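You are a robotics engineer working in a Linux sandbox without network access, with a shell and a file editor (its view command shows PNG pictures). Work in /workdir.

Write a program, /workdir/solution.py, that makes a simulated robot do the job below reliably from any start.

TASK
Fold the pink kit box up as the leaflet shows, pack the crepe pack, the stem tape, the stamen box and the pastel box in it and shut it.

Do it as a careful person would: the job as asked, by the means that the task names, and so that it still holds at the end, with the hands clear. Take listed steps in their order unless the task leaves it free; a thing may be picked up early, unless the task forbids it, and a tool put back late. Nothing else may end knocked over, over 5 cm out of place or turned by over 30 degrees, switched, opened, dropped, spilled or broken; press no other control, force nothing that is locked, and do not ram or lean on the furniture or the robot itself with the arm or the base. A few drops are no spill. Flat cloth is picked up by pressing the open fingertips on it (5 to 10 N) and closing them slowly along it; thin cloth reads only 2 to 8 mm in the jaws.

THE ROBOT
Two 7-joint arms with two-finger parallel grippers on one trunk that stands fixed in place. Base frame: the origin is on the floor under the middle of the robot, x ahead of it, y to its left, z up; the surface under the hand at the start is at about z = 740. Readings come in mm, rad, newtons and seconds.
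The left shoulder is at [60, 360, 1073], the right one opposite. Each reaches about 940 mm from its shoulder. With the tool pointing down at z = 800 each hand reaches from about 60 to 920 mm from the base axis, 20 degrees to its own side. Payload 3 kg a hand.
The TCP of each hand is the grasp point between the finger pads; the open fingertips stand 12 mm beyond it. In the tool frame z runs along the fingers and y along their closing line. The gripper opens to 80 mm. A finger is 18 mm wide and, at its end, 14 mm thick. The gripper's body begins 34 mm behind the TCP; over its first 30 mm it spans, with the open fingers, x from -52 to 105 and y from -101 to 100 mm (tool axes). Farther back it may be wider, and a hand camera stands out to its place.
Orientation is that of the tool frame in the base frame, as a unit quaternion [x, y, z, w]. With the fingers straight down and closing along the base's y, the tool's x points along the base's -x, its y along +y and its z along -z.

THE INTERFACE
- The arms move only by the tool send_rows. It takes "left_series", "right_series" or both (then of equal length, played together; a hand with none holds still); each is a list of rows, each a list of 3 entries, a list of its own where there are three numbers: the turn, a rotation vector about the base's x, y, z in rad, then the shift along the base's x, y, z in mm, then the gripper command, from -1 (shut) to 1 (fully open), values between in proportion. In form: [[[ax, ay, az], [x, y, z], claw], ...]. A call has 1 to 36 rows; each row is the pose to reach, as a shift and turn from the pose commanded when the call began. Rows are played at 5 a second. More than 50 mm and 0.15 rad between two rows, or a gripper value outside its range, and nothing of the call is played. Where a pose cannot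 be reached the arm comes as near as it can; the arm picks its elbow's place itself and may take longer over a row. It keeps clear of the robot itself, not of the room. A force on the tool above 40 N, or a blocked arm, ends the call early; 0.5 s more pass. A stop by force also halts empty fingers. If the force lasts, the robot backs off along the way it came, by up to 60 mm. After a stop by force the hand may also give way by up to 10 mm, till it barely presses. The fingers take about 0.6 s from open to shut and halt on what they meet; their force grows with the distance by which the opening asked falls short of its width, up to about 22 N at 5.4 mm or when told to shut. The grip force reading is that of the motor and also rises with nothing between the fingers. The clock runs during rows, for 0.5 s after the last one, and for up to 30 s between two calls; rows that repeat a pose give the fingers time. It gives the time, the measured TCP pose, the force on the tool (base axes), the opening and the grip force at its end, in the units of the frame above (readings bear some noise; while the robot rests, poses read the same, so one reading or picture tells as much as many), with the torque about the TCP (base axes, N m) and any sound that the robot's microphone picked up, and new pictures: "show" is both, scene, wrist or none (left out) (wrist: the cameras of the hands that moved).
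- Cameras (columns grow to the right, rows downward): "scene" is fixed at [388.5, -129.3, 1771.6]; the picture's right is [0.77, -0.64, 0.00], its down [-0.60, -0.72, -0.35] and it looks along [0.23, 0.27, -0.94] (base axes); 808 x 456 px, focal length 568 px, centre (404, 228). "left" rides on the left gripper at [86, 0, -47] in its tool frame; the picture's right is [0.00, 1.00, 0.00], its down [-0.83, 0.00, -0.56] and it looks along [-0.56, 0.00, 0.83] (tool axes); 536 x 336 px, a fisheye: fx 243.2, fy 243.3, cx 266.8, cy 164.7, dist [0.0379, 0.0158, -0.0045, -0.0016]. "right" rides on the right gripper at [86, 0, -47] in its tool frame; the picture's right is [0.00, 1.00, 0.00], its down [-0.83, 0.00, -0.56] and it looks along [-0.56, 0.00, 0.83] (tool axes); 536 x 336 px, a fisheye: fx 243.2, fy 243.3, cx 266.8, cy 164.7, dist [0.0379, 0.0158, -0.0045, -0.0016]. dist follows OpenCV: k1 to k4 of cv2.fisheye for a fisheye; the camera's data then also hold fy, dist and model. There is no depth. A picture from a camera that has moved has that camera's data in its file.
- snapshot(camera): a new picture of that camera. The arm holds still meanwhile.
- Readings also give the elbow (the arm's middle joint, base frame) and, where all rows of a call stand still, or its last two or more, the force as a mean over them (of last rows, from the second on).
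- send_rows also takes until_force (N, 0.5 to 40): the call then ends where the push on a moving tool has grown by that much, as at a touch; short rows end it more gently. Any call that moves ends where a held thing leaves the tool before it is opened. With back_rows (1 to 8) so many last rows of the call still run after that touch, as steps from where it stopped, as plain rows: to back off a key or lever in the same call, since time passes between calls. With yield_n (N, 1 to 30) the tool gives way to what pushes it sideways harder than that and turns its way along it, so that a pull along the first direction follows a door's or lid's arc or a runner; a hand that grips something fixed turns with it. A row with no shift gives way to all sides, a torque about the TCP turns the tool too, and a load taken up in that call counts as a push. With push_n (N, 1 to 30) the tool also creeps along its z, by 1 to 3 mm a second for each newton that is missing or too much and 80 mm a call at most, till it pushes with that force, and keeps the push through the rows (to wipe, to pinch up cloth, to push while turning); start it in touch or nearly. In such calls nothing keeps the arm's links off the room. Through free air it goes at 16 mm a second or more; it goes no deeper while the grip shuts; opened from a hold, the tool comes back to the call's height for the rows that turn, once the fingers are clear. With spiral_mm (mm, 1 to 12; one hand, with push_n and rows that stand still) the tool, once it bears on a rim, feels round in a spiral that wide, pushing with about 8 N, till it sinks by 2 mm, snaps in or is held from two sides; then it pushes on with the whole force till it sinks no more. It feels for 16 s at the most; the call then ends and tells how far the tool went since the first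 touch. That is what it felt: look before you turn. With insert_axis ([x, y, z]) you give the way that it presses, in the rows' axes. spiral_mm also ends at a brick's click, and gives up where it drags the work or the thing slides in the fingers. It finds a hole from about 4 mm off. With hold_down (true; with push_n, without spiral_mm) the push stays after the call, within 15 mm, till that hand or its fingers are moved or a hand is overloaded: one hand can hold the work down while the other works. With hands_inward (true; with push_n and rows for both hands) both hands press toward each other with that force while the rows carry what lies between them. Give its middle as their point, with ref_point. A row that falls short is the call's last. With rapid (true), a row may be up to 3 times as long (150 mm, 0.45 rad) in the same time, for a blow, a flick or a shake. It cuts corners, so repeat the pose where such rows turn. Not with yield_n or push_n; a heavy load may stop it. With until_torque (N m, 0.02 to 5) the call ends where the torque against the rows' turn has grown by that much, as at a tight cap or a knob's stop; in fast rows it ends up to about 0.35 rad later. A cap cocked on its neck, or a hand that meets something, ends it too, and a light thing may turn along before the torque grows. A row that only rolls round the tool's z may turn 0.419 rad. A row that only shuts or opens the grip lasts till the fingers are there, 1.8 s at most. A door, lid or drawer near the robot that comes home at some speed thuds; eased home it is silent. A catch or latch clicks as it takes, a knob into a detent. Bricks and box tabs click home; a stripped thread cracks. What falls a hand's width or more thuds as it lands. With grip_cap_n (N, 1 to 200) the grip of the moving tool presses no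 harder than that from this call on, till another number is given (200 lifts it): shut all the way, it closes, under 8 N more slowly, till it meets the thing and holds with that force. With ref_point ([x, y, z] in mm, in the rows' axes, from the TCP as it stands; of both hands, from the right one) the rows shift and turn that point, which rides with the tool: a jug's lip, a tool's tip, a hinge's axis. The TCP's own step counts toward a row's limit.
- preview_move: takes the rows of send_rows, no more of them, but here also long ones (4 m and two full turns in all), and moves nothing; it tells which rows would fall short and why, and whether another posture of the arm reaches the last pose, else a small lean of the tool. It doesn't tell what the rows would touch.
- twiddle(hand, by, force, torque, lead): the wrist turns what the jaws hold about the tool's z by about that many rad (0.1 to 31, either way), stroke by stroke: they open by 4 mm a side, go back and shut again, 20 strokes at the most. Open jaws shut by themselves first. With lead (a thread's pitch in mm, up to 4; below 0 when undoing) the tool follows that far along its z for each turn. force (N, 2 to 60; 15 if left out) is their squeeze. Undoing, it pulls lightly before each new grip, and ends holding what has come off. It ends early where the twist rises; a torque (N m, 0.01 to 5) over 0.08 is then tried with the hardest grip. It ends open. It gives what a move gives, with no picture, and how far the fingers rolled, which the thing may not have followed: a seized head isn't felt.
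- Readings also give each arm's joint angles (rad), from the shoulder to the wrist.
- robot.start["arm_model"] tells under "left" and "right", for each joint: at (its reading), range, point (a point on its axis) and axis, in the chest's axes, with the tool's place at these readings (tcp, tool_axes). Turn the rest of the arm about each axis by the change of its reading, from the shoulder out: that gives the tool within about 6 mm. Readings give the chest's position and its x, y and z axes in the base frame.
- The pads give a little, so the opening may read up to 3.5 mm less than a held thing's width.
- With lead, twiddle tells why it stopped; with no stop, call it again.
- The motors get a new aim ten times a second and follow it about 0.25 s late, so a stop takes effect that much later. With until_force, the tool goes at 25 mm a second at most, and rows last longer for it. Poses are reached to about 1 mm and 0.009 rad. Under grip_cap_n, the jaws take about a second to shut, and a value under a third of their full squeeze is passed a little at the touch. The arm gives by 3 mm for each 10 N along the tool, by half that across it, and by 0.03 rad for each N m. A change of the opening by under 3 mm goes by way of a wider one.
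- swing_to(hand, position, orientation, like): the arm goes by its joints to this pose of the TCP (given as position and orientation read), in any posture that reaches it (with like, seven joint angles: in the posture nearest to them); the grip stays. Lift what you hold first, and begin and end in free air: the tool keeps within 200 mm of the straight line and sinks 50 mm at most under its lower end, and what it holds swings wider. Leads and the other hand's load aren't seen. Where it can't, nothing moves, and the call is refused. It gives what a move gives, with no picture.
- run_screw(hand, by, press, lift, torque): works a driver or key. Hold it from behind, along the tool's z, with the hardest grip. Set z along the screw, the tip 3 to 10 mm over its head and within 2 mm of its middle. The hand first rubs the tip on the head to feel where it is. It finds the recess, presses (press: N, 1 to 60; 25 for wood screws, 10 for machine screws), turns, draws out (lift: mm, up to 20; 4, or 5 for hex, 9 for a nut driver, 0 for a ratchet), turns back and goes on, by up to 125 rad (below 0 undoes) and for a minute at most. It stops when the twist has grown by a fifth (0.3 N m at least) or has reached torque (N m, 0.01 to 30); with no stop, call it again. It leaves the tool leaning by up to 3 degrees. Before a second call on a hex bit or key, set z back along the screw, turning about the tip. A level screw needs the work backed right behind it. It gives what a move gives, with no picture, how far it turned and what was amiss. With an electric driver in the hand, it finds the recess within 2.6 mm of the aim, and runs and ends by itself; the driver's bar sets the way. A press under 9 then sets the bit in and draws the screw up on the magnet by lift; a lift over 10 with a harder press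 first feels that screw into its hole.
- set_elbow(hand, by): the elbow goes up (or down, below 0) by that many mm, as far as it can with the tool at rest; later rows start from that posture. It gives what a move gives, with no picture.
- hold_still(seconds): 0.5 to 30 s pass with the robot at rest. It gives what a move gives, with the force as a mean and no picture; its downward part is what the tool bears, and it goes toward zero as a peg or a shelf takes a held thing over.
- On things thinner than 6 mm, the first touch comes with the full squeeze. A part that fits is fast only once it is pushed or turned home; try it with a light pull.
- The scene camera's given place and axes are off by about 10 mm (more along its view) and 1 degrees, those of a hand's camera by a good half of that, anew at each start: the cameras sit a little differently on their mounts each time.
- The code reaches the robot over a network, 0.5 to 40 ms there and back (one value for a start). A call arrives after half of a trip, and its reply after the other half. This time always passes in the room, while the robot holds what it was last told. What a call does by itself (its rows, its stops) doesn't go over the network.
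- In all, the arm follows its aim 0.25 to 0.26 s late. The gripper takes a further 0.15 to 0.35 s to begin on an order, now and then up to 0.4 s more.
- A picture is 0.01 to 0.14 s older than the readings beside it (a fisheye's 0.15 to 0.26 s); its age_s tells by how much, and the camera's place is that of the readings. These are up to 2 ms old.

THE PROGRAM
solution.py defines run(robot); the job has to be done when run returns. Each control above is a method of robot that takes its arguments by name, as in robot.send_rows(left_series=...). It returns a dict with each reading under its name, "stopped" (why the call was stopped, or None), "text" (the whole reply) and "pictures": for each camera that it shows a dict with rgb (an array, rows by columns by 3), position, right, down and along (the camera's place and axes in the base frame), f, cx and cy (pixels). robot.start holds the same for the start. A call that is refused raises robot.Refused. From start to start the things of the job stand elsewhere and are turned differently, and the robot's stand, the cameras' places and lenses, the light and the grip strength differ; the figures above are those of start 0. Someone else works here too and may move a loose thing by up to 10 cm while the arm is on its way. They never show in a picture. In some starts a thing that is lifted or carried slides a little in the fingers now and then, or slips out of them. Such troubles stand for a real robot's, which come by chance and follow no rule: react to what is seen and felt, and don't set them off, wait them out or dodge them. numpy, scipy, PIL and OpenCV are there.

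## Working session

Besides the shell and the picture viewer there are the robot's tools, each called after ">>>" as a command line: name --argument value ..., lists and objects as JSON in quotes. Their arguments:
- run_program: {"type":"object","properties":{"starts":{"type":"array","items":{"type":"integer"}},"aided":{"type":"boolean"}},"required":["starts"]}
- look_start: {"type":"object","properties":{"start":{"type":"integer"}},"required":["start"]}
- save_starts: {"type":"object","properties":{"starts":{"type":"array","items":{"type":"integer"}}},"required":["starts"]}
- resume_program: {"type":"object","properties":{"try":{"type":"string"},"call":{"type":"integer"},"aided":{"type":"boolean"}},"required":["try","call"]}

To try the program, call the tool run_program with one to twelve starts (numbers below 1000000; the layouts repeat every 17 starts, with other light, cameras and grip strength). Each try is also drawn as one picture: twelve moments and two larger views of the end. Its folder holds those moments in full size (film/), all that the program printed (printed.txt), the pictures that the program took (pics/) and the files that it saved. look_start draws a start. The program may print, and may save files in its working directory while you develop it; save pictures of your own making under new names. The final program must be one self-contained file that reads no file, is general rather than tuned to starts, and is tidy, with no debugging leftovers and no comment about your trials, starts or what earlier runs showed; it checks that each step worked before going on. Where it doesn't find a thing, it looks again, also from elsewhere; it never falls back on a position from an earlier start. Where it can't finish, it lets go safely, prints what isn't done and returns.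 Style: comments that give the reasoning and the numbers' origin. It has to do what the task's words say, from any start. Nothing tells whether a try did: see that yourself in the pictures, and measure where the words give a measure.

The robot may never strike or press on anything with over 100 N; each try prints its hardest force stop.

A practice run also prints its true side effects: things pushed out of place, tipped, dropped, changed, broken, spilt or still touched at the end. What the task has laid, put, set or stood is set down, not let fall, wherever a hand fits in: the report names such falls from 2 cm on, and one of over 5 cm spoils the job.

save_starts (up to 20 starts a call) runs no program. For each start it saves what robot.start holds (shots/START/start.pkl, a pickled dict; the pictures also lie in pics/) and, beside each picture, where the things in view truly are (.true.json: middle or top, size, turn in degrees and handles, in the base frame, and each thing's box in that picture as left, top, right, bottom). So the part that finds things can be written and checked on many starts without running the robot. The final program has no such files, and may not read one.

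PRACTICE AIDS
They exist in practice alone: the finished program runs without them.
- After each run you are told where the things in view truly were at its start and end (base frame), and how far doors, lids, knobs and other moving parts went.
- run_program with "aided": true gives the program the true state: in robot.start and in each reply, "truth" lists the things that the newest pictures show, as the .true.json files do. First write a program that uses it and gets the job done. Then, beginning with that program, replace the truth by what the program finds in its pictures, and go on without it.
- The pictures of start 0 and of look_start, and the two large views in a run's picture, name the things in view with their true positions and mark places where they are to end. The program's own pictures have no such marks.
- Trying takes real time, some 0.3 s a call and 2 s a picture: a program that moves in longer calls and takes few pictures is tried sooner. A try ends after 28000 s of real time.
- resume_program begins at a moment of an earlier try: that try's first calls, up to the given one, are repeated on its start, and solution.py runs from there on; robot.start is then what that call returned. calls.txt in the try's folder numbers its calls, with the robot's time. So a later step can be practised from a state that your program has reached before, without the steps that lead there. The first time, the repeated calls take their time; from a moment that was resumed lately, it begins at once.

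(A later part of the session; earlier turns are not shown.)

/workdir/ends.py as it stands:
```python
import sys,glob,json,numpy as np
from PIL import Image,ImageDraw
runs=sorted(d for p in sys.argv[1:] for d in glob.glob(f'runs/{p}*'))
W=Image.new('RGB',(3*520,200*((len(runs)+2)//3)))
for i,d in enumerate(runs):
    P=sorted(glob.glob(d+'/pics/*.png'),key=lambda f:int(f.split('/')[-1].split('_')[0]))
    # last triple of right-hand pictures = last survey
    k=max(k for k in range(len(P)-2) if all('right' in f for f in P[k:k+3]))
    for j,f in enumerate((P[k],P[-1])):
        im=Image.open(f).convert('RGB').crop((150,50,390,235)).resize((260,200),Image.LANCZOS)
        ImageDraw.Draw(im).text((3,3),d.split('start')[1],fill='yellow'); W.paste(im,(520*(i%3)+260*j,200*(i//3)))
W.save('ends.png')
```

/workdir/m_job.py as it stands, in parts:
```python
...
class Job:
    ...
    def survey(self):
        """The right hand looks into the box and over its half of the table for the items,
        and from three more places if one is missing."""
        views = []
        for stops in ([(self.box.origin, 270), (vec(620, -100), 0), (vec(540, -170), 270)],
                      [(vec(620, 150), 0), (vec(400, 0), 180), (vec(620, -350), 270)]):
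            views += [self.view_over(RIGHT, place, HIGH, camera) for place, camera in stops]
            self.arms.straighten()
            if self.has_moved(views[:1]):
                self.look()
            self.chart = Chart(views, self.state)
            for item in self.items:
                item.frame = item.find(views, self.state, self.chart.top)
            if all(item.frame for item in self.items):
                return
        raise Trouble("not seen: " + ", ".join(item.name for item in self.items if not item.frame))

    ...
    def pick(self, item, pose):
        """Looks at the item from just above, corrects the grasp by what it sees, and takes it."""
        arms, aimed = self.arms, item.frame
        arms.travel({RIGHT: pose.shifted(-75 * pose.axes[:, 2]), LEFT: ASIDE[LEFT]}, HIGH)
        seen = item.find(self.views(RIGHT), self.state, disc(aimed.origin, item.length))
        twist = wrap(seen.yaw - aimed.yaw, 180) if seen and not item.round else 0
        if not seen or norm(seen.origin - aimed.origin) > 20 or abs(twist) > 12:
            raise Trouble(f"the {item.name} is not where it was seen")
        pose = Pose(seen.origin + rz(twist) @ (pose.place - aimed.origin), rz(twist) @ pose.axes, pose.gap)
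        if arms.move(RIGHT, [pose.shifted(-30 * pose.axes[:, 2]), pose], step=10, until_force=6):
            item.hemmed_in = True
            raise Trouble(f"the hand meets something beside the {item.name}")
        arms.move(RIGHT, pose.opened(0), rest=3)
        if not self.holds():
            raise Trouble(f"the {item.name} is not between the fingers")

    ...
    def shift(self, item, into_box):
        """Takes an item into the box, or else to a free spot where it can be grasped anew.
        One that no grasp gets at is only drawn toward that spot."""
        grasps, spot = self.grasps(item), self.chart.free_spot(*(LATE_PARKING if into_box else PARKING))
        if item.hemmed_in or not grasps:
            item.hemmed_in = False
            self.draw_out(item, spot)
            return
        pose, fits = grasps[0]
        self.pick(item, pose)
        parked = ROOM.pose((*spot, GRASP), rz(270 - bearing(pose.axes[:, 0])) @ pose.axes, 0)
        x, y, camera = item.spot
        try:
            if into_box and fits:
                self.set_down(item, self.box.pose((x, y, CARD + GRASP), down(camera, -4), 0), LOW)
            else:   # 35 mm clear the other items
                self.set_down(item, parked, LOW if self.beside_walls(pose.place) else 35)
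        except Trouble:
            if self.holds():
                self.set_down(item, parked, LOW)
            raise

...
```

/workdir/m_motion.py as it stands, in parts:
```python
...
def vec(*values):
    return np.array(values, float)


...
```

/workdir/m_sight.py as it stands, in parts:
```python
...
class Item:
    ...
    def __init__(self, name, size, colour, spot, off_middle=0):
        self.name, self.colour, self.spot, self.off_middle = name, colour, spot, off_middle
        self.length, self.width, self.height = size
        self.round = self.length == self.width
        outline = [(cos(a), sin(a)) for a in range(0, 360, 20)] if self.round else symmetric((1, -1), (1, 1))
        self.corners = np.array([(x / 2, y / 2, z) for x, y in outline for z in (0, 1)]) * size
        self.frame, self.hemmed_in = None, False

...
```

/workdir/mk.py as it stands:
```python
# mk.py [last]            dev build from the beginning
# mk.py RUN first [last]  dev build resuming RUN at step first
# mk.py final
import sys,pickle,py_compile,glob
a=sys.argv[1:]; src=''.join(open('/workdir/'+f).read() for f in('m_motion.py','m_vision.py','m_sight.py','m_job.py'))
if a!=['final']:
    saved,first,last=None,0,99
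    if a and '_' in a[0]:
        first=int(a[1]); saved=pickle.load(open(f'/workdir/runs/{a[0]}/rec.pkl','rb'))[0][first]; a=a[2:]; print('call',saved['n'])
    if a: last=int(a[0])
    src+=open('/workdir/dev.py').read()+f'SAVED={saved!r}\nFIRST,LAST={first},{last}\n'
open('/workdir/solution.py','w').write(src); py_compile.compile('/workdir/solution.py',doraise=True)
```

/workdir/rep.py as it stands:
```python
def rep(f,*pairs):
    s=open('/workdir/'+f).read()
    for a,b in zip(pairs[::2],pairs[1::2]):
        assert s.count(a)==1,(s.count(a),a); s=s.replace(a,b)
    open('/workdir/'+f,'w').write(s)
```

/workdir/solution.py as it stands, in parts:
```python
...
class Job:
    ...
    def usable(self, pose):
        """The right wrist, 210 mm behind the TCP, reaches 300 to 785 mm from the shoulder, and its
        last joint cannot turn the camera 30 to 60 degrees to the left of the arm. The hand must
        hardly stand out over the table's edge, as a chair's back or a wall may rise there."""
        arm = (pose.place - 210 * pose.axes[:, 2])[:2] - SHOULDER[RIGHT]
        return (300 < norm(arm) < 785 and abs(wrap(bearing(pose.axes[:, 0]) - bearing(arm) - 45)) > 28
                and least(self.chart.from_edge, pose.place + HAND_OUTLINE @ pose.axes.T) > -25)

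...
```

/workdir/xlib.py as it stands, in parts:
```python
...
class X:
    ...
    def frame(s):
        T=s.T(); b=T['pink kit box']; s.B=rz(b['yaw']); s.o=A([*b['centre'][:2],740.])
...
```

View /workdir/m.png

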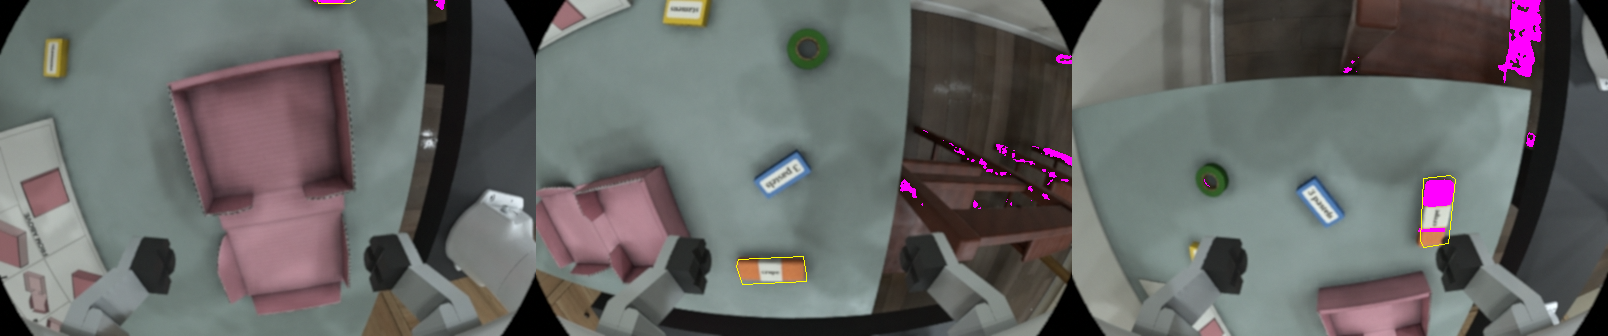

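```bash
cd /workdir; python - <<'E'
from rep import rep
rep('m_job.py','(vec(540, -170), 270)','(vec(540, -220), 270), (vec(500, -40), 270)',
'''            item.hemmed_in = True
''','''            item.blocked_at = seen
''',
'''        if item.hemmed_in or not grasps:
            item.hemmed_in = False
''','''        blocked, item.blocked_at = item.blocked_at, None
        if not grasps or (blocked and norm(blocked.origin - item.frame.origin) < 15):
''')
rep('m_sight.py','self.frame, self.hemmed_in = None, False','self.frame = self.blocked_at = None   # where it is, and where a grasp of it has just met something')
rep('ends.py','range(len(P)-2) if all(\'right\' in f for f in P[k:k+3])','range(len(P)-3) if all(\'right\' in f for f in P[k:k+4])')
E
python mk.py final; python lint.py; python mk.py 056_start108 13 15
```

```text
unused globals {'run'}
unused attrs set()
unknown attrs set()
call 484
```

>>> resume_program --try "054_start108" --call 651 --aided true

```text
start 108: the program ran to its end; ended at 1375 s after 90 calls; force stops 0; side effects: none; picture: runs/057_start108/film.png
truly, at the start (base frame, mm): pink kit box middle [660.0, 286.0, 741.0], turned 8.0 degrees; crepe pack middle [773.0, 14.0, 748.0], turned -178.0 degrees; pink kit box inside top [660.0, 287.0, 743.0], turned 8.0 degrees; stem tape middle [570.0, -10.0, 748.0], turned 61.0 degrees; stamen box middle [502.0, 103.0, 748.0], turned -13.0 degrees; pastel box middle [677.0, -151.0, 748.0], turned 74.0 degrees; pink kit box left side middle [544.0, 269.0, 741.0], turned to 0.0 degrees (shut 90.0, open 0.0); pink kit box left back ear middle [529.0, 375.0, 741.0], turned to 0.0 degrees (shut 90.0, open 0.0); pink kit box left front ear middle [559.0, 163.0, 741.0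], turned to -0.0 degrees (shut 90.0, open 0.0); pink kit box left lid wing middle [524.0, 481.0, 741.0], turned to 0.0 degrees (shut 90.0, open 0.0); pink kit box back wall middle [645.0, 392.0, 741.0], turned to -0.0 degrees (shut 90.0, open 0.0); pink kit box front wall middle [675.0, 180.0, 741.0], turned to -0.0 degrees (shut 90.0, open 0.0); pink kit box lid middle [630.0, 493.0, 741.0], turned to 0.0 degrees (shut 90.0, open 0.0); pink kit box wall top middle [679.0, 151.0, 741.0], turned to -0.0 degrees (shut 90.0, open 0.0); pink kit box inner wall middle [683.0, 123.0, 741.0], turned to -0.0 degrees (shut 90.0, open 0.0); pink kit box right side middle [776.0, 302.0, 741.0], turned to 0.0 degrees (shut 90.0, open 0.0)
truly, at the end (base frame, mm): pink kit box middle [471.0, 169.0, 741.0], turned 10.0 degrees; crepe pack middle [471.0, 215.0, 751.0], turned -170.0 degrees; pink kit box inside top [471.0, 170.0, 743.0], turned 10.0 degrees; stem tape middle [419.0, 149.0, 751.0], turned -161.0 degrees; stamen box middle [560.0, -88.0, 748.0], turned -90.0 degrees; pastel box middle [677.0, -151.0, 748.0], turned 74.0 degrees; pink kit box lid flap middle [420.0, 453.0, 762.0], turned to 81.0 degrees (shut 90.0, open 0.0); pink kit box right lid wing middle [529.0, 395.0, 758.0], turned to 57.6 degrees (shut 90.0, open 0.0); pink kit box lid middle [434.0, 374.0, 742.0], turned to -0.0 degrees (shut 90.0, open 0.0); pink kit box left lid wing middle [348.0, 362.0, 761.0], turned to 92.2 degrees (shut 90.0, open 0.0); pink kit box wall top middle [485.0, 91.0, 793.0], turned to 84.1 degrees (shut 90.0, open 0.0); pink kit box front wall middle [486.0, 88.0, 767.0], turned to 89.5 degrees (shut 90.0, open 0.0); pink kit box inner wall middle [484.0, 95.0, 768.0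], turned to 95.1 degrees (shut 90.0, open 0.0); pink kit box back wall middle [452.0, 274.0, 742.0], turned to 0.0 degrees (shut 90.0, open 0.0); pink kit box right back ear middle [519.0, 258.0, 767.0], turned to 87.0 degrees (shut 90.0, open 0.0); pink kit box left back ear middle [394.0, 236.0, 768.0], turned to 87.1 degrees (shut 90.0, open 0.0)
truly, parts that move: pink kit box left side turns from 90 (shut) to 0 (open) degrees: 0 at the start, 0 to 88.9 on the way, 88.9 at the end; pink kit box left back ear turns from 90 (shut) to 0 (open) degrees: 0 at the start, 0 to 87.1 on the way, 87.1 at the end; pink kit box left front ear turns from 90 (shut) to 0 (open) degrees: -0 at the start, -0 to -0 on the way, -0 at the end; pink kit box left lid wing turns from 90 (shut) to 0 (open) degrees: 0 at the start, 0 to 92.2 on the way, 92.2 at the end; pink kit box back wall turns from 90 (shut) to 0 (open) degrees: -0 at the start, -0 to -0 on the way, 0 at the end; pink kit box front wall turns from 90 (shut) to 0 (open) degrees: -0 at the start, -0 to 89.5 on the way, 89.5 at the end; pink kit box lid turns from 90 (shut) to 0 (open) degrees: 0 at the start, 0 to 0 on the way, -0 at the end; pink kit box wall top turns from 90 (shut) to 0 (open) degrees: -0 at the start, -0 to 84.1 on the way, 84.1 at the end
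```

```bash
cd /workdir; grep -E '^##|set_down|pick|nudge|^!!|crepe' runs/057*/log.txt | cut -c1-120
```

```text
## 13 pack the crepe pack 484 t=1221
I 498 crepe pack 4 [499.6,-172.1,90.0] d [-0.4,-0.1,0.0] 748.0
I 501 crepe pack 1 [499.1,-171.4,90.0] d [-0.9,0.6,0.0] 748.0
   502 pick:1061 R [-33.3,-338.6,7.9] F [0.8,0.9,-0.3] g66.3 471 168 742 10 0 | f=81 fw=90 iw=95 lbe=87 ls=89 lw=92 rbe=
   503 pick:1064 R [-33.8,-338.9,7.7] F [0.1,-0.0,0.0] g40.9 471 168 742 10 0 | 
   505 set_down:1075 R [150.7,-233.0,7.7] F [-0.1,0.6,1.2] g40.9 471 168 742 10 0 | stopped in row 8 (right hand): the f
I 522 crepe pack 4 [659.6,-34.8,90.0] d [-1.4,-0.8,0.0] 748.0
I 525 crepe pack 1 [659.0,-34.5,90.0] d [-2.0,-0.5,0.0] 748.0
   526 pick:1061 R [148.4,-233.2,8.3] F [-0.7,0.2,0.7] g65.8 471 168 742 10 0 | 
   527 pick:1064 R [148.5,-233.2,8.6] F [-0.0,0.1,0.1] g41.1 471 168 742 10 0 | 
   529 set_down:1075 R [7.9,45.5,11.5] F [0.3,0.4,-0.7] g41.1 471 169 741 10 0 | stopped in row 18 (right hand): the for
I 546 crepe pack 4 [468.5,217.5,12.0] d [-2.5,2.5,2.0] 751.0
## 14 pack the stem tape 546 t=1326
   550 pick:1061 R [-90.3,-257.6,7.9] F [0.4,-1.7,0.7] g72.2 471 169 741 10 0 | 
   551 pick:1064 R [-90.3,-257.7,7.8] F [0.0,0.0,0.0] g46.3 471 169 741 10 0 | 
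   553 set_down:1075 R [-53.3,-8.3,11.1] F [0.1,-0.0,0.5] g46.3 471 169 741 10 0 | stopped in row 18 (right hand): the f
## DONE 570 t=1369
```

```bash
cd /workdir; python mk.py 048_start17 14 17; sed -i 's/300 < norm(arm) < 785/300 < norm(arm) < 715/' solution.py; echo "DROP={'stamen box':(52,-53,180)}" >> solution.py
```

```text
call 456
```

>>> resume_program --try "048_start17" --call 456 --aided true

```text
start 17: the program ran to its end; ended at 1196 s after 162 calls; force stops 0; side effects: none; picture: runs/058_start17/film.png
truly, at the start (base frame, mm): pink kit box middle [522.0, 206.0, 741.0], turned 34.0 degrees; crepe pack middle [540.0, -92.0, 748.0], turned -94.0 degrees; pink kit box inside top [521.0, 208.0, 743.0], turned 34.0 degrees; stem tape middle [672.0, -89.0, 748.0], turned 32.0 degrees; stamen box middle [692.0, -177.0, 748.0], turned 21.0 degrees; pastel box middle [855.0, -106.0, 748.0], turned -90.0 degrees; pink kit box right side middle [619.0, 272.0, 741.0], turned to 0.0 degrees (shut 90.0, open 0.0); pink kit box right front ear middle [679.0, 183.0, 741.0], turned to -0.0 degrees (shut 90.0, open 0.0); pink kit box front wall middle [582.0, 118.0, 741.0], turned to -0.0 degrees (shut 90.0, open 0.0); pink kit box right back ear middle [559.0, 360.0, 741.0], turned to 0.0 degrees (shut 90.0, open 0.0); pink kit box back wall middle [461.0, 295.0, 741.0], turned to -0.0 degrees (shut 90.0, open 0.0); pink kit box wall top middle [598.0, 94.0, 741.0], turned to -0.0 degrees (shut 90.0, open 0.0); pink kit box inner wall middle [614.0, 70.0, 741.0], turned to -0.0 degrees (shut 90.0, open 0.0); pink kit box left side middle [424.0, 141.0, 741.0], turned to 0.0 degrees (shut 90.0, open 0.0); pink kit box left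 front ear middle [485.0, 52.0, 741.0], turned to -0.0 degrees (shut 90.0, open 0.0); pink kit box left back ear middle [365.0, 229.0, 741.0], turned to 0.0 degrees (shut 90.0, open 0.0)
truly, at the end (base frame, mm): pink kit box middle [472.0, 169.0, 741.0], turned 10.0 degrees; crepe pack middle [476.0, 215.0, 751.0], turned -169.0 degrees; pink kit box inside top [471.0, 171.0, 743.0], turned 10.0 degrees; stem tape middle [419.0, 152.0, 751.0], turned -134.0 degrees; stamen box middle [521.0, 161.0, 751.0], turned -170.0 degrees; pastel box middle [472.0, 144.0, 751.0], turned 101.0 degrees; pink kit box lid flap middle [421.0, 454.0, 762.0], turned to 81.0 degrees (shut 90.0, open 0.0); pink kit box right lid wing middle [531.0, 396.0, 758.0], turned to 55.9 degrees (shut 90.0, open 0.0); pink kit box lid middle [435.0, 375.0, 742.0], turned to -0.0 degrees (shut 90.0, open 0.0); pink kit box left lid wing middle [350.0, 363.0, 761.0], turned to 93.3 degrees (shut 90.0, open 0.0); pink kit box wall top middle [486.0, 92.0, 793.0], turned to 87.4 degrees (shut 90.0, open 0.0); pink kit box left front ear middle [424.0, 81.0, 767.0], turned to 89.6 degrees (shut 90.0, open 0.0); pink kit box front wall middle [486.0, 89.0, 767.0], turned to 89.4 degrees (shut 90.0, open 0.0); pink kit box inner wall middle [485.0, 96.0, 768.0], turned to 91.8 degrees (shut 90.0, open 0.0); pink kit box back wall middle [453.0, 275.0, 742.0], turned to 0.0 degrees (shut 90.0, open 0.0); pink kit box right back ear middle [520.0, 259.0, 767.0], turned to 87.2 degrees (shut 90.0, open 0.0)
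truly, parts that move: pink kit box right side turns from 90 (shut) to 0 (open) degrees: 0 at the start, -0.1 to 144.2 on the way, 89.8 at the end; pink kit box right front ear turns from 90 (shut) to 0 (open) degrees: -0 at the start, -22.4 to 146.7 on the way, 89.6 at the end; pink kit box front wall turns from 90 (shut) to 0 (open) degrees: -0 at the start, -0 to 90.5 on the way, 89.4 at the end; pink kit box right back ear turns from 90 (shut) to 0 (open) degrees: 0 at the start, -22.4 to 147.6 on the way, 87.2 at the end; pink kit box back wall turns from 90 (shut) to 0 (open) degrees: -0 at the start, -0.5 to 2 on the way, 0 at the end; pink kit box wall top turns from 90 (shut) to 0 (open) degrees: -0 at the start, -0 to 150.3 on the way, 87.4 at the end; pink kit box inner wall turns from 90 (shut) to 0 (open) degrees: -0 at the start, -0 to 110.1 on the way, 91.8 at the end; pink kit box left side turns from 90 (shut) to 0 (open) degrees: 0 at the start, 0 to 144.1 on the way, 89.1 at the end
Looking again: the stamen box has slipped out.
```

```bash
cd /workdir; grep -E '^##|set_down|nudge|^!!|stamen box 4|pastel box 4' runs/058*/log.txt | cut -c1-100 | uniq -f2
```

```text
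## 14 pack the stem tape 456 t=916
I 470 stamen box 4 [691.0,-175.9,21.8] d [-1.0,1.1,0.8] 748.0
I 470 pastel box 4 [853.8,-103.4,-88.5] d [-1.2,2.6,1.5] 748.0
   477 set_down:1075 R [-53.3,-9.0,11.8] F [-0.2,-0.7,0.5] g45.1 472 169 741 10 0 | stopped in row 1
I 494 stamen box 4 [692.0,-175.5,18.0] d [-0.0,1.5,-3.0] 748.0
I 494 pastel box 4 [853.9,-104.1,-88.5] d [-1.1,1.9,1.5] 748.0
## 15 pack the stamen box 494 t=979
!! 500 stopped in row 19 (right hand): the held thing left the tool; the comm
   502 set_down:1284 R [52.4,-53.5,79.5] F [-0.0,0.3,0.0] g80.1 472 169 741 10 0 | 
   503 set_down:1284 R [52.4,-53.5,79.5] F [0.1,0.3,0.1] g0.1 472 169 741 10 0 | 
!! attempt: 504 the stamen box has slipped out
I 521 stamen box 4 [624.3,-48.5,-57.0] d [-0.7,1.5,1.0] 748.0
I 521 pastel box 4 [854.1,-103.2,-87.0] d [-0.9,2.8,3.0] 748.0
   528 set_down:1075 R [49.6,-17.8,11.8] F [0.4,-0.2,0.5] g34.2 472 169 741 10 0 | stopped in row 18
I 545 stamen box 4 [520.8,163.2,10.5] d [-0.2,2.2,0.5] 751.0
I 545 pastel box 4 [852.7,-103.6,-87.0] d [-2.3,2.4,3.0] 748.0
## 16 pack the pastel box 545 t=1067
   547 nudge:1083 R [334.0,-336.5,21.4] F [-0.9,-1.4,0.5] g0.0 472 169 741 10 0 | stopped in row 23 
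   549 nudge:1085 R [266.6,-320.6,21.1] F [1.5,-1.2,4.0] g0.0 472 169 741 10 0 | 
I 566 pastel box 4 [786.0,-100.0,-89.2] d [0.0,2.0,0.8] 748.0
   573 set_down:1075 R [40.2,-277.7,6.9] F [-0.1,-1.5,-0.7] g69.5 472 169 741 10 0 | stopped in row 
I 590 pastel box 4 [558.7,-97.5,1.5] d [-1.3,0.5,1.5] 748.0
   597 set_down:1075 R [-3.7,-47.6,11.4] F [0.7,-0.4,0.1] g31.1 472 169 741 10 0 | stopped in row 18
I 614 pastel box 4 [472.0,145.4,102.0] d [0.0,1.4,1.0] 751.0
## DONE 614 t=1191
```

```bash
cd /workdir; python mk.py 048_start17 14 15; echo "DROP={'stem tape':(-63.5,-47,199)}" >> solution.py
```

```text
call 456
```

>>> resume_program --try "048_start17" --call 456 --aided true

```text
start 17: the program ran to its end; ended at 1022 s after 64 calls; force stops 0; side effects: kit tape was dropped, not set down; stem tape was let fall 7 cm into its place; picture: runs/059_start17/film.png
truly, at the start (base frame, mm): pink kit box middle [522.0, 206.0, 741.0], turned 34.0 degrees; crepe pack middle [540.0, -92.0, 748.0], turned -94.0 degrees; pink kit box inside top [521.0, 208.0, 743.0], turned 34.0 degrees; stem tape middle [672.0, -89.0, 748.0], turned 32.0 degrees; stamen box middle [692.0, -177.0, 748.0], turned 21.0 degrees; pastel box middle [855.0, -106.0, 748.0], turned -90.0 degrees; pink kit box right side middle [619.0, 272.0, 741.0], turned to 0.0 degrees (shut 90.0, open 0.0); pink kit box right front ear middle [679.0, 183.0, 741.0], turned to -0.0 degrees (shut 90.0, open 0.0); pink kit box front wall middle [582.0, 118.0, 741.0], turned to -0.0 degrees (shut 90.0, open 0.0); pink kit box right back ear middle [559.0, 360.0, 741.0], turned to 0.0 degrees (shut 90.0, open 0.0); pink kit box back wall middle [461.0, 295.0, 741.0], turned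 to -0.0 degrees (shut 90.0, open 0.0); pink kit box wall top middle [598.0, 94.0, 741.0], turned to -0.0 degrees (shut 90.0, open 0.0); pink kit box inner wall middle [614.0, 70.0, 741.0], turned to -0.0 degrees (shut 90.0, open 0.0); pink kit box left side middle [424.0, 141.0, 741.0], turned to 0.0 degrees (shut 90.0, open 0.0); pink kit box left front ear middle [485.0, 52.0, 741.0], turned to -0.0 degrees (shut 90.0, open 0.0); pink kit box left back ear middle [365.0, 229.0, 741.0], turned to 0.0 degrees (shut 90.0, open 0.0)
truly, at the end (base frame, mm): pink kit box middle [474.0, 172.0, 741.0], turned 10.0 degrees; crepe pack middle [478.0, 217.0, 751.0], turned -170.0 degrees; pink kit box inside top [474.0, 174.0, 743.0], turned 10.0 degrees; stem tape middle [422.0, 118.0, 751.0], turned -130.0 degrees; stamen box middle [692.0, -177.0, 748.0], turned 21.0 degrees; pastel box middle [855.0, -106.0, 748.0], turned -90.0 degrees; pink kit box lid flap middle [422.0, 456.0, 762.0], turned to 81.0 degrees (shut 90.0, open 0.0); pink kit box right lid wing middle [532.0, 399.0, 758.0], turned to 55.9 degrees (shut 90.0, open 0.0); pink kit box lid middle [436.0, 378.0, 742.0], turned to -0.0 degrees (shut 90.0, open 0.0); pink kit box left lid wing middle [351.0, 366.0, 761.0], turned to 93.3 degrees (shut 90.0, open 0.0); pink kit box wall top middle [488.0, 95.0, 793.0], turned to 87.4 degrees (shut 90.0, open 0.0); pink kit box front wall middle [489.0, 92.0, 767.0], turned to 89.4 degrees (shut 90.0, open 0.0); pink kit box inner wall middle [487.0, 99.0, 768.0], turned to 91.8 degrees (shut 90.0, open 0.0); pink kit box back wall middle [455.0, 278.0, 742.0], turned to 0.0 degrees (shut 90.0, open 0.0); pink kit box right back ear middle [522.0, 262.0,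 767.0], turned to 87.2 degrees (shut 90.0, open 0.0); pink kit box left back ear middle [397.0, 239.0, 767.0], turned to 87.2 degrees (shut 90.0, open 0.0)
truly, parts that move: pink kit box right side turns from 90 (shut) to 0 (open) degrees: 0 at the start, 0 to 89.8 on the way, 89.8 at the end; pink kit box right front ear turns from 90 (shut) to 0 (open) degrees: -0 at the start, -0 to -0 on the way, -0 at the end; pink kit box front wall turns from 90 (shut) to 0 (open) degrees: -0 at the start, -0 to 89.4 on the way, 89.4 at the end; pink kit box right back ear turns from 90 (shut) to 0 (open) degrees: 0 at the start, 0 to 87.2 on the way, 87.2 at the end; pink kit box back wall turns from 90 (shut) to 0 (open) degrees: -0 at the start, -0 to -0 on the way, 0 at the end; pink kit box wall top turns from 90 (shut) to 0 (open) degrees: -0 at the start, -0 to 87.4 on the way, 87.4 at the end; pink kit box inner wall turns from 90 (shut) to 0 (open) degrees: -0 at the start, -0 to 91.8 on the way, 91.8 at the end; pink kit box left side turns from 90 (shut) to 0 (open) degrees: 0 at the start, 0 to 89.1 on the way, 89.1 at the end
Looking again: the stem tape has slipped out.
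```

```bash
cd /workdir; grep -E '^##|nudge|^!!|tape 4' runs/059*/log.txt | cut -c1-100; python mk.py final; python lint.py; cp solution.py final_v3.py
```

```text
## 14 pack the stem tape 456 t=916
I 470 stem tape 4 [671.1,-88.4,12.8] d [-0.9,0.6,0.0] 748.0
!! attempt: 479 the stem tape has slipped out
I 496 stem tape 4 [414.6,114.6,-12.8] d [-1.4,1.6,0.0] 751.0
   498 nudge:1083 R [-58.4,-40.4,19.9] F [0.3,-0.5,0.5] g0.1 472 169 741 10 0 | stopped in row 23 (r
   499 nudge:1085 R [-42.1,-29.6,19.7] F [-2.6,-3.0,8.0] g0.1 474 172 741 10 0 | 
I 516 stem tape 4 [420.9,118.4,-0.8] d [-1.1,0.4,0.0] 751.0
## DONE 516 t=1016
unused globals {'run'}
unused attrs set()
unknown attrs set()
```

>>> run_program --starts '[114,115,116,117,118,125]'

```text
start 114: the program ran to its end; ended at 1265 s after 623 calls; force stops 1, the hardest at 40 N; side effects: none; picture: runs/060_start114/film.png
truly, at the start (base frame, mm): pink kit box middle [561.0, 248.0, 741.0], turned -22.0 degrees; crepe pack middle [508.0, -46.0, 748.0], turned 114.0 degrees; pink kit box inside top [562.0, 249.0, 743.0], turned -22.0 degrees; stem tape middle [532.0, -204.0, 748.0], turned -115.0 degrees; stamen box middle [643.0, -151.0, 748.0], turned 165.0 degrees; pastel box middle [616.0, -34.0, 748.0], turned -134.0 degrees; pink kit box back wall middle [601.0, 347.0, 741.0], turned to -0.0 degrees (shut 90.0, open 0.0); pink kit box right back ear middle [710.0, 303.0, 741.0], turned to 0.0 degrees (shut 90.0, open 0.0); pink kit box lid middle [639.0, 442.0, 741.0], turned to 0.0 degrees (shut 90.0, open 0.0); pink kit box left back ear middle [492.0, 390.0, 741.0], turned to 0.0 degrees (shut 90.0, open 0.0); pink kit box right side middle [670.0, 204.0, 741.0], turned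 to 0.0 degrees (shut 90.0, open 0.0); pink kit box right lid wing middle [739.0, 405.0, 741.0], turned to 0.0 degrees (shut 90.0, open 0.0); pink kit box left side middle [452.0, 291.0, 741.0], turned to 0.0 degrees (shut 90.0, open 0.0); pink kit box left lid wing middle [541.0, 484.0, 741.0], turned to 0.0 degrees (shut 90.0, open 0.0); box leaflet middle [886.0, 344.0, 873.0], turned -86.0 degrees; pink kit box front wall middle [521.0, 148.0, 741.0], turned to -0.0 degrees (shut 90.0, open 0.0)
truly, at the end (base frame, mm): pink kit box wall top middle [486.0, 89.0, 792.0], turned to 94.2 degrees (shut 90.0, open 0.0); pink kit box front wall middle [487.0, 85.0, 767.0], turned to 89.5 degrees (shut 90.0, open 0.0); pink kit box inner wall middle [485.0, 92.0, 767.0], turned to 85.0 degrees (shut 90.0, open 0.0); pink kit box back wall middle [457.0, 246.0, 767.0], turned to 90.4 degrees (shut 90.0, open 0.0); pink kit box left side middle [382.0, 149.0, 767.0], turned to 89.7 degrees (shut 90.0, open 0.0); pink kit box left lid wing middle [387.0, 152.0, 769.0], turned to 92.8 degrees (shut 90.0, open 0.0); pink kit box lid middle [471.0, 170.0, 789.0], turned to 92.0 degrees (shut 90.0, open 0.0)
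truly, parts that move: pink kit box back wall turns from 90 (shut) to 0 (open) degrees: -0 at the start, -3.4 to 90.5 on the way, 90.4 at the end; pink kit box right back ear turns from 90 (shut) to 0 (open) degrees: 0 at the start, -24.4 to 147.8 on the way, 90 at the end; pink kit box lid turns from 90 (shut) to 0 (open) degrees: 0 at the start, -0.6 to 92 on the way, 92 at the end; pink kit box left back ear turns from 90 (shut) to 0 (open) degrees: 0 at the start, -19.6 to 147.4 on the way, 90 at the end; pink kit box right side turns from 90 (shut) to 0 (open) degrees: 0 at the start, 0 to 144.9 on the way, 89.7 at the end; pink kit box right lid wing turns from 90 (shut) to 0 (open) degrees: 0 at the start, 0 to 100.2 on the way, 87.9 at the end; pink kit box left side turns from 90 (shut) to 0 (open) degrees: 0 at the start, -0.1 to 143.1 on the way, 89.7 at the end; pink kit box left lid wing turns from 90 (shut) to 0 (open) degrees: 0 at the start, 0 to 155.4 on the way, 92.8 at the end
Looking again: an arm has met something.
The box is folded, packed and shut.

start 115: the program ran to its end; ended at 1288 s after 634 calls; force stops 0; side effects: none; picture: runs/060_start115/film.png
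truly, at the start (base frame, mm): pink kit box middle [627.0, 278.0, 741.0], turned 9.0 degrees; crepe pack middle [595.0, -22.0, 748.0], turned 2.0 degrees; pink kit box inside top [626.0, 279.0, 743.0], turned 9.0 degrees; stem tape middle [701.0, -58.0, 748.0], turned 96.0 degrees; stamen box middle [525.0, -120.0, 748.0], turned 41.0 degrees; pastel box middle [526.0, -219.0, 748.0], turned -19.0 degrees; pink kit box left side middle [511.0, 258.0, 741.0], turned to 0.0 degrees (shut 90.0, open 0.0); pink kit box left back ear middle [494.0, 364.0, 741.0], turned to 0.0 degrees (shut 90.0, open 0.0); pink kit box left front ear middle [529.0, 152.0, 741.0], turned to -0.0 degrees (shut 90.0, open 0.0); pink kit box back wall middle [609.0, 383.0, 741.0], turned to -0.0 degrees (shut 90.0, open 0.0); pink kit box front wall middle [644.0, 172.0, 741.0], turned to -0.0 degrees (shut 90.0, open 0.0); pink kit box wall top middle [649.0, 143.0, 741.0], turned to -0.0 degrees (shut 90.0, open 0.0); pink kit box left lid wing middle [487.0, 470.0, 741.0], turned to 0.0 degrees (shut 90.0, open 0.0); pink kit box inner wall middle [654.0, 115.0, 741.0], turned to -0.0 degrees (shut 90.0, open 0.0); pink kit box lid middle [592.0, 484.0, 741.0], turned to 0.0 degrees (shut 90.0, open 0.0); pink kit box right side middle [742.0, 297.0, 741.0], turned to 0.0 degrees (shut 90.0, open 0.0)
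truly, at the end (base frame, mm): pink kit box middle [475.0, 166.0, 741.0], turned 11.0 degrees; pink kit box wall top middle [490.0, 89.0, 792.0], turned to 94.7 degrees (shut 90.0, open 0.0); pink kit box front wall middle [490.0, 86.0, 767.0], turned to 89.5 degrees (shut 90.0, open 0.0); pink kit box inner wall middle [489.0, 93.0, 767.0], turned to 84.5 degrees (shut 90.0, open 0.0); pink kit box back wall middle [460.0, 246.0, 767.0], turned to 90.4 degrees (shut 90.0, open 0.0); pink kit box left side middle [385.0, 149.0, 767.0], turned to 89.8 degrees (shut 90.0, open 0.0); pink kit box left lid wing middle [390.0, 152.0, 769.0], turned to 92.4 degrees (shut 90.0, open 0.0); pink kit box lid middle [474.0, 171.0, 789.0], turned to 92.1 degrees (shut 90.0, open 0.0)
truly, parts that move: pink kit box left side turns from 90 (shut) to 0 (open) degrees: 0 at the start, 0 to 144.5 on the way, 89.8 at the end; pink kit box left back ear turns from 90 (shut) to 0 (open) degrees: 0 at the start, -23.2 to 146.9 on the way, 89.9 at the end; pink kit box left front ear turns from 90 (shut) to 0 (open) degrees: -0 at the start, -23.2 to 147.6 on the way, 89.6 at the end; pink kit box back wall turns from 90 (shut) to 0 (open) degrees: -0 at the start, -1.6 to 90.5 on the way, 90.4 at the end; pink kit box front wall turns from 90 (shut) to 0 (open) degrees: -0 at the start, -0 to 90.5 on the way, 89.5 at the end; pink kit box wall top turns from 90 (shut) to 0 (open) degrees: -0 at the start, -0 to 150 on the way, 94.7 at the end; pink kit box left lid wing turns from 90 (shut) to 0 (open) degrees: 0 at the start, 0 to 154.7 on the way, 92.4 at the end; pink kit box inner wall turns from 90 (shut) to 0 (open) degrees: -0 at the start, -0 to 108.6 on the way, 84.5 at the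 end
The box is folded, packed and shut.

start 116: the program ran to its end; ended at 1196 s after 575 calls; force stops 1, the hardest at 40 N; side effects: none; picture: runs/060_start116/film.png
truly, at the start (base frame, mm): pink kit box middle [541.0, 114.0, 741.0], turned 28.0 degrees; crepe pack middle [500.0, -160.0, 748.0], turned -76.0 degrees; pink kit box inside top [541.0, 116.0, 743.0], turned 28.0 degrees; stem tape middle [763.0, -128.0, 748.0], turned -102.0 degrees; stamen box middle [755.0, -260.0, 748.0], turned -89.0 degrees; pastel box middle [663.0, -347.0, 748.0], turned 112.0 degrees; pink kit box right side middle [645.0, 169.0, 741.0], turned to 0.0 degrees (shut 90.0, open 0.0); box leaflet middle [886.0, 199.0, 873.0], turned -89.0 degrees; pink kit box right front ear middle [695.0, 73.0, 741.0], turned to -0.0 degrees (shut 90.0, open 0.0); pink kit box right back ear middle [595.0, 263.0, 741.0], turned to 0.0 degrees (shut 90.0, open 0.0); pink kit box front wall middle [591.0, 19.0, 741.0], turned to -0.0 degrees (shut 90.0, open 0.0); pink kit box wall top middle [605.0, -6.0, 741.0], turned to -0.0 degrees (shut 90.0, open 0.0); pink kit box inner wall middle [618.0, -32.0, 741.0], turned to -0.0 degrees (shut 90.0, open 0.0); pink kit box back wall middle [492.0, 209.0, 741.0], turned to -0.0 degrees (shut 90.0, open 0.0); pink kit box left side middle [438.0, 60.0, 741.0], turned to 0.0 degrees (shut 90.0, open 0.0); pink kit box right lid wing middle [537.0, 352.0, 741.0], turned to 0.0 degrees (shut 90.0, open 0.0)
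truly, at the end (base frame, mm): pink kit box wall top middle [487.0, 87.0, 792.0], turned to 95.0 degrees (shut 90.0, open 0.0); pink kit box front wall middle [487.0, 83.0, 767.0], turned to 89.5 degrees (shut 90.0, open 0.0); pink kit box inner wall middle [486.0, 90.0, 767.0], turned to 84.2 degrees (shut 90.0, open 0.0); pink kit box back wall middle [458.0, 244.0, 767.0], turned to 90.5 degrees (shut 90.0, open 0.0); pink kit box left side middle [383.0, 148.0, 767.0], turned to 89.8 degrees (shut 90.0, open 0.0); pink kit box left lid wing middle [387.0, 151.0, 769.0], turned to 92.0 degrees (shut 90.0, open 0.0); pink kit box lid middle [472.0, 168.0, 789.0], turned to 92.0 degrees (shut 90.0, open 0.0)
truly, parts that move: pink kit box right side turns from 90 (shut) to 0 (open) degrees: 0 at the start, 0 to 144.9 on the way, 89.8 at the end; pink kit box right front ear turns from 90 (shut) to 0 (open) degrees: -0 at the start, -24.4 to 147.6 on the way, 89.6 at the end; pink kit box right back ear turns from 90 (shut) to 0 (open) degrees: 0 at the start, -24.4 to 147.2 on the way, 90 at the end; pink kit box front wall turns from 90 (shut) to 0 (open) degrees: -0 at the start, -0 to 90.6 on the way, 89.5 at the end; pink kit box wall top turns from 90 (shut) to 0 (open) degrees: -0 at the start, -0 to 150.1 on the way, 95 at the end; pink kit box inner wall turns from 90 (shut) to 0 (open) degrees: -0 at the start, -0 to 109 on the way, 84.2 at the end; pink kit box back wall turns from 90 (shut) to 0 (open) degrees: -0 at the start, -3.6 to 90.5 on the way, 90.5 at the end; pink kit box left side turns from 90 (shut) to 0 (open) degrees: 0 at the start, 0 to 142.2 on the way, 89.8 at the end
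Looking again: an arm has met something.
The box is folded, packed and shut.

start 117: the program ran to its end; ended at 1282 s after 631 calls; force stops 0; side effects: none; picture: runs/060_start117/film.png
truly, at the start (base frame, mm): pink kit box middle [586.0, 206.0, 741.0], turned -8.0 degrees; crepe pack middle [646.0, -105.0, 748.0], turned 146.0 degrees; pink kit box inside top [586.0, 208.0, 743.0], turned -8.0 degrees; stem tape middle [779.0, 18.0, 748.0], turned -113.0 degrees; stamen box middle [701.0, -259.0, 748.0], turned -170.0 degrees; pastel box middle [540.0, -174.0, 748.0], turned 106.0 degrees; pink kit box left side middle [470.0, 222.0, 741.0], turned to 0.0 degrees (shut 90.0, open 0.0); pink kit box back wall middle [600.0, 312.0, 741.0], turned to -0.0 degrees (shut 90.0, open 0.0); pink kit box left back ear middle [484.0, 328.0, 741.0], turned to 0.0 degrees (shut 90.0, open 0.0); pink kit box front wall middle [571.0, 100.0, 741.0], turned to -0.0 degrees (shut 90.0, open 0.0); pink kit box left front ear middle [455.0, 116.0, 741.0], turned to -0.0 degrees (shut 90.0, open 0.0); pink kit box right side middle [702.0, 190.0, 741.0], turned to 0.0 degrees (shut 90.0, open 0.0); pink kit box wall top middle [567.0, 71.0, 741.0], turned to -0.0 degrees (shut 90.0, open 0.0); pink kit box right back ear middle [716.0, 296.0, 741.0], turned to 0.0 degrees (shut 90.0, open 0.0); pink kit box lid middle [614.0, 414.0, 741.0], turned to 0.0 degrees (shut 90.0, open 0.0); pink kit box left lid wing middle [509.0, 431.0, 741.0], turned to 0.0 degrees (shut 90.0, open 0.0)
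truly, at the end (base frame, mm): pink kit box inside top [472.0, 168.0, 743.0], turned 11.0 degrees; pink kit box wall top middle [487.0, 89.0, 792.0], turned to 93.1 degrees (shut 90.0, open 0.0); pink kit box front wall middle [487.0, 86.0, 767.0], turned to 89.5 degrees (shut 90.0, open 0.0); pink kit box inner wall middle [486.0, 93.0, 767.0], turned to 86.1 degrees (shut 90.0, open 0.0); pink kit box back wall middle [457.0, 246.0, 767.0], turned to 90.4 degrees (shut 90.0, open 0.0); pink kit box left side middle [382.0, 150.0, 767.0], turned to 89.6 degrees (shut 90.0, open 0.0); pink kit box left lid wing middle [387.0, 153.0, 769.0], turned to 91.1 degrees (shut 90.0, open 0.0); pink kit box lid middle [471.0, 171.0, 789.0], turned to 92.0 degrees (shut 90.0, open 0.0)
truly, parts that move: pink kit box left side turns from 90 (shut) to 0 (open) degrees: 0 at the start, 0 to 141.8 on the way, 89.6 at the end; pink kit box back wall turns from 90 (shut) to 0 (open) degrees: -0 at the start, -0.5 to 90.5 on the way, 90.4 at the end; pink kit box left back ear turns from 90 (shut) to 0 (open) degrees: 0 at the start, -15 to 147 on the way, 89.9 at the end; pink kit box front wall turns from 90 (shut) to 0 (open) degrees: -0 at the start, -0.1 to 90.5 on the way, 89.5 at the end; pink kit box left front ear turns from 90 (shut) to 0 (open) degrees: -0 at the start, -15 to 148.1 on the way, 89.6 at the end; pink kit box right side turns from 90 (shut) to 0 (open) degrees: 0 at the start, 0 to 146.6 on the way, 89.5 at the end; pink kit box wall top turns from 90 (shut) to 0 (open) degrees: -0 at the start, -0 to 150.9 on the way, 93.1 at the end; pink kit box right back ear turns from 90 (shut) to 0 (open) degrees: 0 at the start, -27.9 to 146.2 on the way, 90 at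 the end
The box is folded, packed and shut.

start 118: the program ran to its end; ended at 1281 s after 634 calls; force stops 3, the hardest at 40 N; side effects: none; picture: runs/060_start118/film.png
truly, at the start (base frame, mm): pink kit box middle [613.0, 96.0, 741.0], turned -29.0 degrees; crepe pack middle [535.0, -169.0, 748.0], turned 14.0 degrees; pink kit box inside top [614.0, 98.0, 743.0], turned -29.0 degrees; stem tape middle [573.0, -302.0, 748.0], turned -145.0 degrees; stamen box middle [685.0, -213.0, 748.0], turned 40.0 degrees; pastel box middle [812.0, -357.0, 748.0], turned -34.0 degrees; pink kit box left side middle [511.0, 154.0, 741.0], turned to -0.0 degrees (shut 90.0, open 0.0); pink kit box left back ear middle [564.0, 247.0, 742.0], turned to 0.0 degrees (shut 90.0, open 0.0); pink kit box left front ear middle [459.0, 60.0, 741.0], turned to 0.0 degrees (shut 90.0, open 0.0); pink kit box back wall middle [666.0, 190.0, 741.0], turned to -0.0 degrees (shut 90.0, open 0.0); pink kit box front wall middle [561.0, 3.0, 741.0], turned to 0.0 degrees (shut 90.0, open 0.0); pink kit box wall top middle [547.0, -23.0, 741.0], turned to 0.0 degrees (shut 90.0, open 0.0); pink kit box left lid wing middle [625.0, 334.0, 741.0], turned to 0.0 degrees (shut 90.0, open 0.0); pink kit box inner wall middle [533.0, -47.0, 741.0], turned to 0.0 degrees (shut 90.0, open 0.0); pink kit box lid middle [716.0, 278.0, 741.0], turned to -0.0 degrees (shut 90.0, open 0.0); pink kit box right side middle [715.0, 39.0, 741.0], turned to 0.0 degrees (shut 90.0, open 0.0)
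truly, at the end (base frame, mm): pink kit box inside top [475.0, 167.0, 743.0], turned 11.0 degrees; pink kit box wall top middle [490.0, 88.0, 792.0], turned to 94.8 degrees (shut 90.0, open 0.0); pink kit box front wall middle [491.0, 84.0, 767.0], turned to 89.5 degrees (shut 90.0, open 0.0); pink kit box inner wall middle [489.0, 91.0, 767.0], turned to 84.3 degrees (shut 90.0, open 0.0); pink kit box lid flap middle [489.0, 95.0, 767.0], turned to 89.1 degrees (shut 90.0, open 0.0); pink kit box back wall middle [460.0, 245.0, 767.0], turned to 90.5 degrees (shut 90.0, open 0.0); pink kit box left lid wing middle [390.0, 150.0, 771.0], turned to 91.6 degrees (shut 90.0, open 0.0); pink kit box left side middle [385.0, 148.0, 767.0], turned to 89.8 degrees (shut 90.0, open 0.0); pink kit box lid middle [475.0, 169.0, 790.0], turned to 91.2 degrees (shut 90.0, open 0.0)
truly, parts that move: pink kit box left side turns from 90 (shut) to 0 (open) degrees: -0 at the start, -0.1 to 143.6 on the way, 89.8 at the end; pink kit box left back ear turns from 90 (shut) to 0 (open) degrees: 0 at the start, -20.8 to 147.6 on the way, 90 at the end; pink kit box left front ear turns from 90 (shut) to 0 (open) degrees: 0 at the start, -20.8 to 148.7 on the way, 89.6 at the end; pink kit box back wall turns from 90 (shut) to 0 (open) degrees: -0 at the start, -4.8 to 90.5 on the way, 90.5 at the end; pink kit box front wall turns from 90 (shut) to 0 (open) degrees: 0 at the start, 0 to 90.6 on the way, 89.5 at the end; pink kit box wall top turns from 90 (shut) to 0 (open) degrees: 0 at the start, 0 to 149.7 on the way, 94.8 at the end; pink kit box left lid wing turns from 90 (shut) to 0 (open) degrees: 0 at the start, 0 to 153.5 on the way, 91.6 at the end; pink kit box inner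 wall turns from 90 (shut) to 0 (open) degrees: 0 at the start, 0 to 112.4 on the way, 84.3 at the end
Looking again: an arm has met something.
Looking again: an arm has met something.
Looking again: an arm has met something.
The box is folded, packed and shut.

start 125: the program ran to its end; ended at 1355 s after 687 calls; force stops 0; side effects: none; picture: runs/060_start125/film.png
truly, at the start (base frame, mm): pink kit box middle [660.0, 286.0, 741.0], turned 8.0 degrees; crepe pack middle [773.0, 14.0, 748.0], turned -178.0 degrees; pink kit box inside top [660.0, 287.0, 743.0], turned 8.0 degrees; stem tape middle [570.0, -10.0, 748.0], turned 61.0 degrees; stamen box middle [502.0, 103.0, 748.0], turned -13.0 degrees; pastel box middle [677.0, -151.0, 748.0], turned 74.0 degrees; pink kit box left side middle [544.0, 269.0, 741.0], turned to 0.0 degrees (shut 90.0, open 0.0); pink kit box left back ear middle [529.0, 375.0, 741.0], turned to 0.0 degrees (shut 90.0, open 0.0); pink kit box back wall middle [645.0, 392.0, 741.0], turned to -0.0 degrees (shut 90.0, open 0.0); pink kit box left front ear middle [559.0, 163.0, 741.0], turned to -0.0 degrees (shut 90.0, open 0.0); pink kit box front wall middle [675.0, 180.0, 741.0], turned to -0.0 degrees (shut 90.0, open 0.0); pink kit box left lid wing middle [524.0, 481.0, 741.0], turned to 0.0 degrees (shut 90.0, open 0.0); pink kit box wall top middle [679.0, 151.0, 741.0], turned to -0.0 degrees (shut 90.0, open 0.0); pink kit box lid middle [630.0, 493.0, 741.0], turned to 0.0 degrees (shut 90.0, open 0.0); pink kit box right side middle [776.0, 302.0, 741.0], turned to 0.0 degrees (shut 90.0, open 0.0); pink kit box inner wall middle [683.0, 123.0, 741.0], turned to -0.0 degrees (shut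 90.0, open 0.0)
truly, at the end (base frame, mm): pink kit box wall top middle [488.0, 89.0, 792.0], turned to 95.0 degrees (shut 90.0, open 0.0); pink kit box front wall middle [489.0, 86.0, 767.0], turned to 89.5 degrees (shut 90.0, open 0.0); pink kit box inner wall middle [487.0, 93.0, 767.0], turned to 84.2 degrees (shut 90.0, open 0.0); pink kit box back wall middle [458.0, 247.0, 767.0], turned to 90.4 degrees (shut 90.0, open 0.0); pink kit box left side middle [383.0, 149.0, 767.0], turned to 89.8 degrees (shut 90.0, open 0.0); pink kit box left lid wing middle [388.0, 153.0, 769.0], turned to 93.1 degrees (shut 90.0, open 0.0); pink kit box lid middle [472.0, 171.0, 789.0], turned to 92.0 degrees (shut 90.0, open 0.0)
truly, parts that move: pink kit box left side turns from 90 (shut) to 0 (open) degrees: 0 at the start, 0 to 144.4 on the way, 89.8 at the end; pink kit box left back ear turns from 90 (shut) to 0 (open) degrees: 0 at the start, -23 to 146.4 on the way, 89.9 at the end; pink kit box back wall turns from 90 (shut) to 0 (open) degrees: -0 at the start, -0.7 to 90.5 on the way, 90.4 at the end; pink kit box left front ear turns from 90 (shut) to 0 (open) degrees: -0 at the start, -23 to 147.9 on the way, 89.6 at the end; pink kit box front wall turns from 90 (shut) to 0 (open) degrees: -0 at the start, -0 to 90.6 on the way, 89.5 at the end; pink kit box left lid wing turns from 90 (shut) to 0 (open) degrees: 0 at the start, 0 to 155.8 on the way, 93.1 at the end; pink kit box wall top turns from 90 (shut) to 0 (open) degrees: -0 at the start, -0 to 150.6 on the way, 95 at the end; pink kit box lid turns from 90 (shut) to 0 (open) degrees: 0 at the start, -0.6 to 92 on the way, 92 at the end
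The box is folded, packed and shut.
```

```bash
cd /workdir && cmp solution.py final_v3.py && echo same && python ends.py 060 && ls
```

```text
same
__pycache__
c1.py
c2.py
c3.py
c4.py
c5.py
camlib.py
dev.py
e.py
e1.py
e2.py
e3.py
e_lid.py
e_shut.py
ends.png
ends.py
exp_stroke.py
final_v1.py
final_v2.py
final_v3.py
k1.py
kin.py
last.sh
lay.py
lay2.py
lay3.py
lint.py
log.txt
m.png
m_job.py
m_job_v1.py
m_job_v2.py
m_job_v3.py
m_job_v4.py
m_job_v5.py
m_motion.py
m_motion_v3.py
m_motion_v4.py
m_motion_v5.py
m_sight.py
m_sight_v4.py
m_sight_v5.py
m_vision.py
m_vision_v4.py
mk.py
mk.sh
mont.py
ops.py
pics
rect.py
rep.py
runs
shots
solution.py
st.sh
start0
tg.py
ti.py
tr.sh
v
vt.py
xlib.py
```

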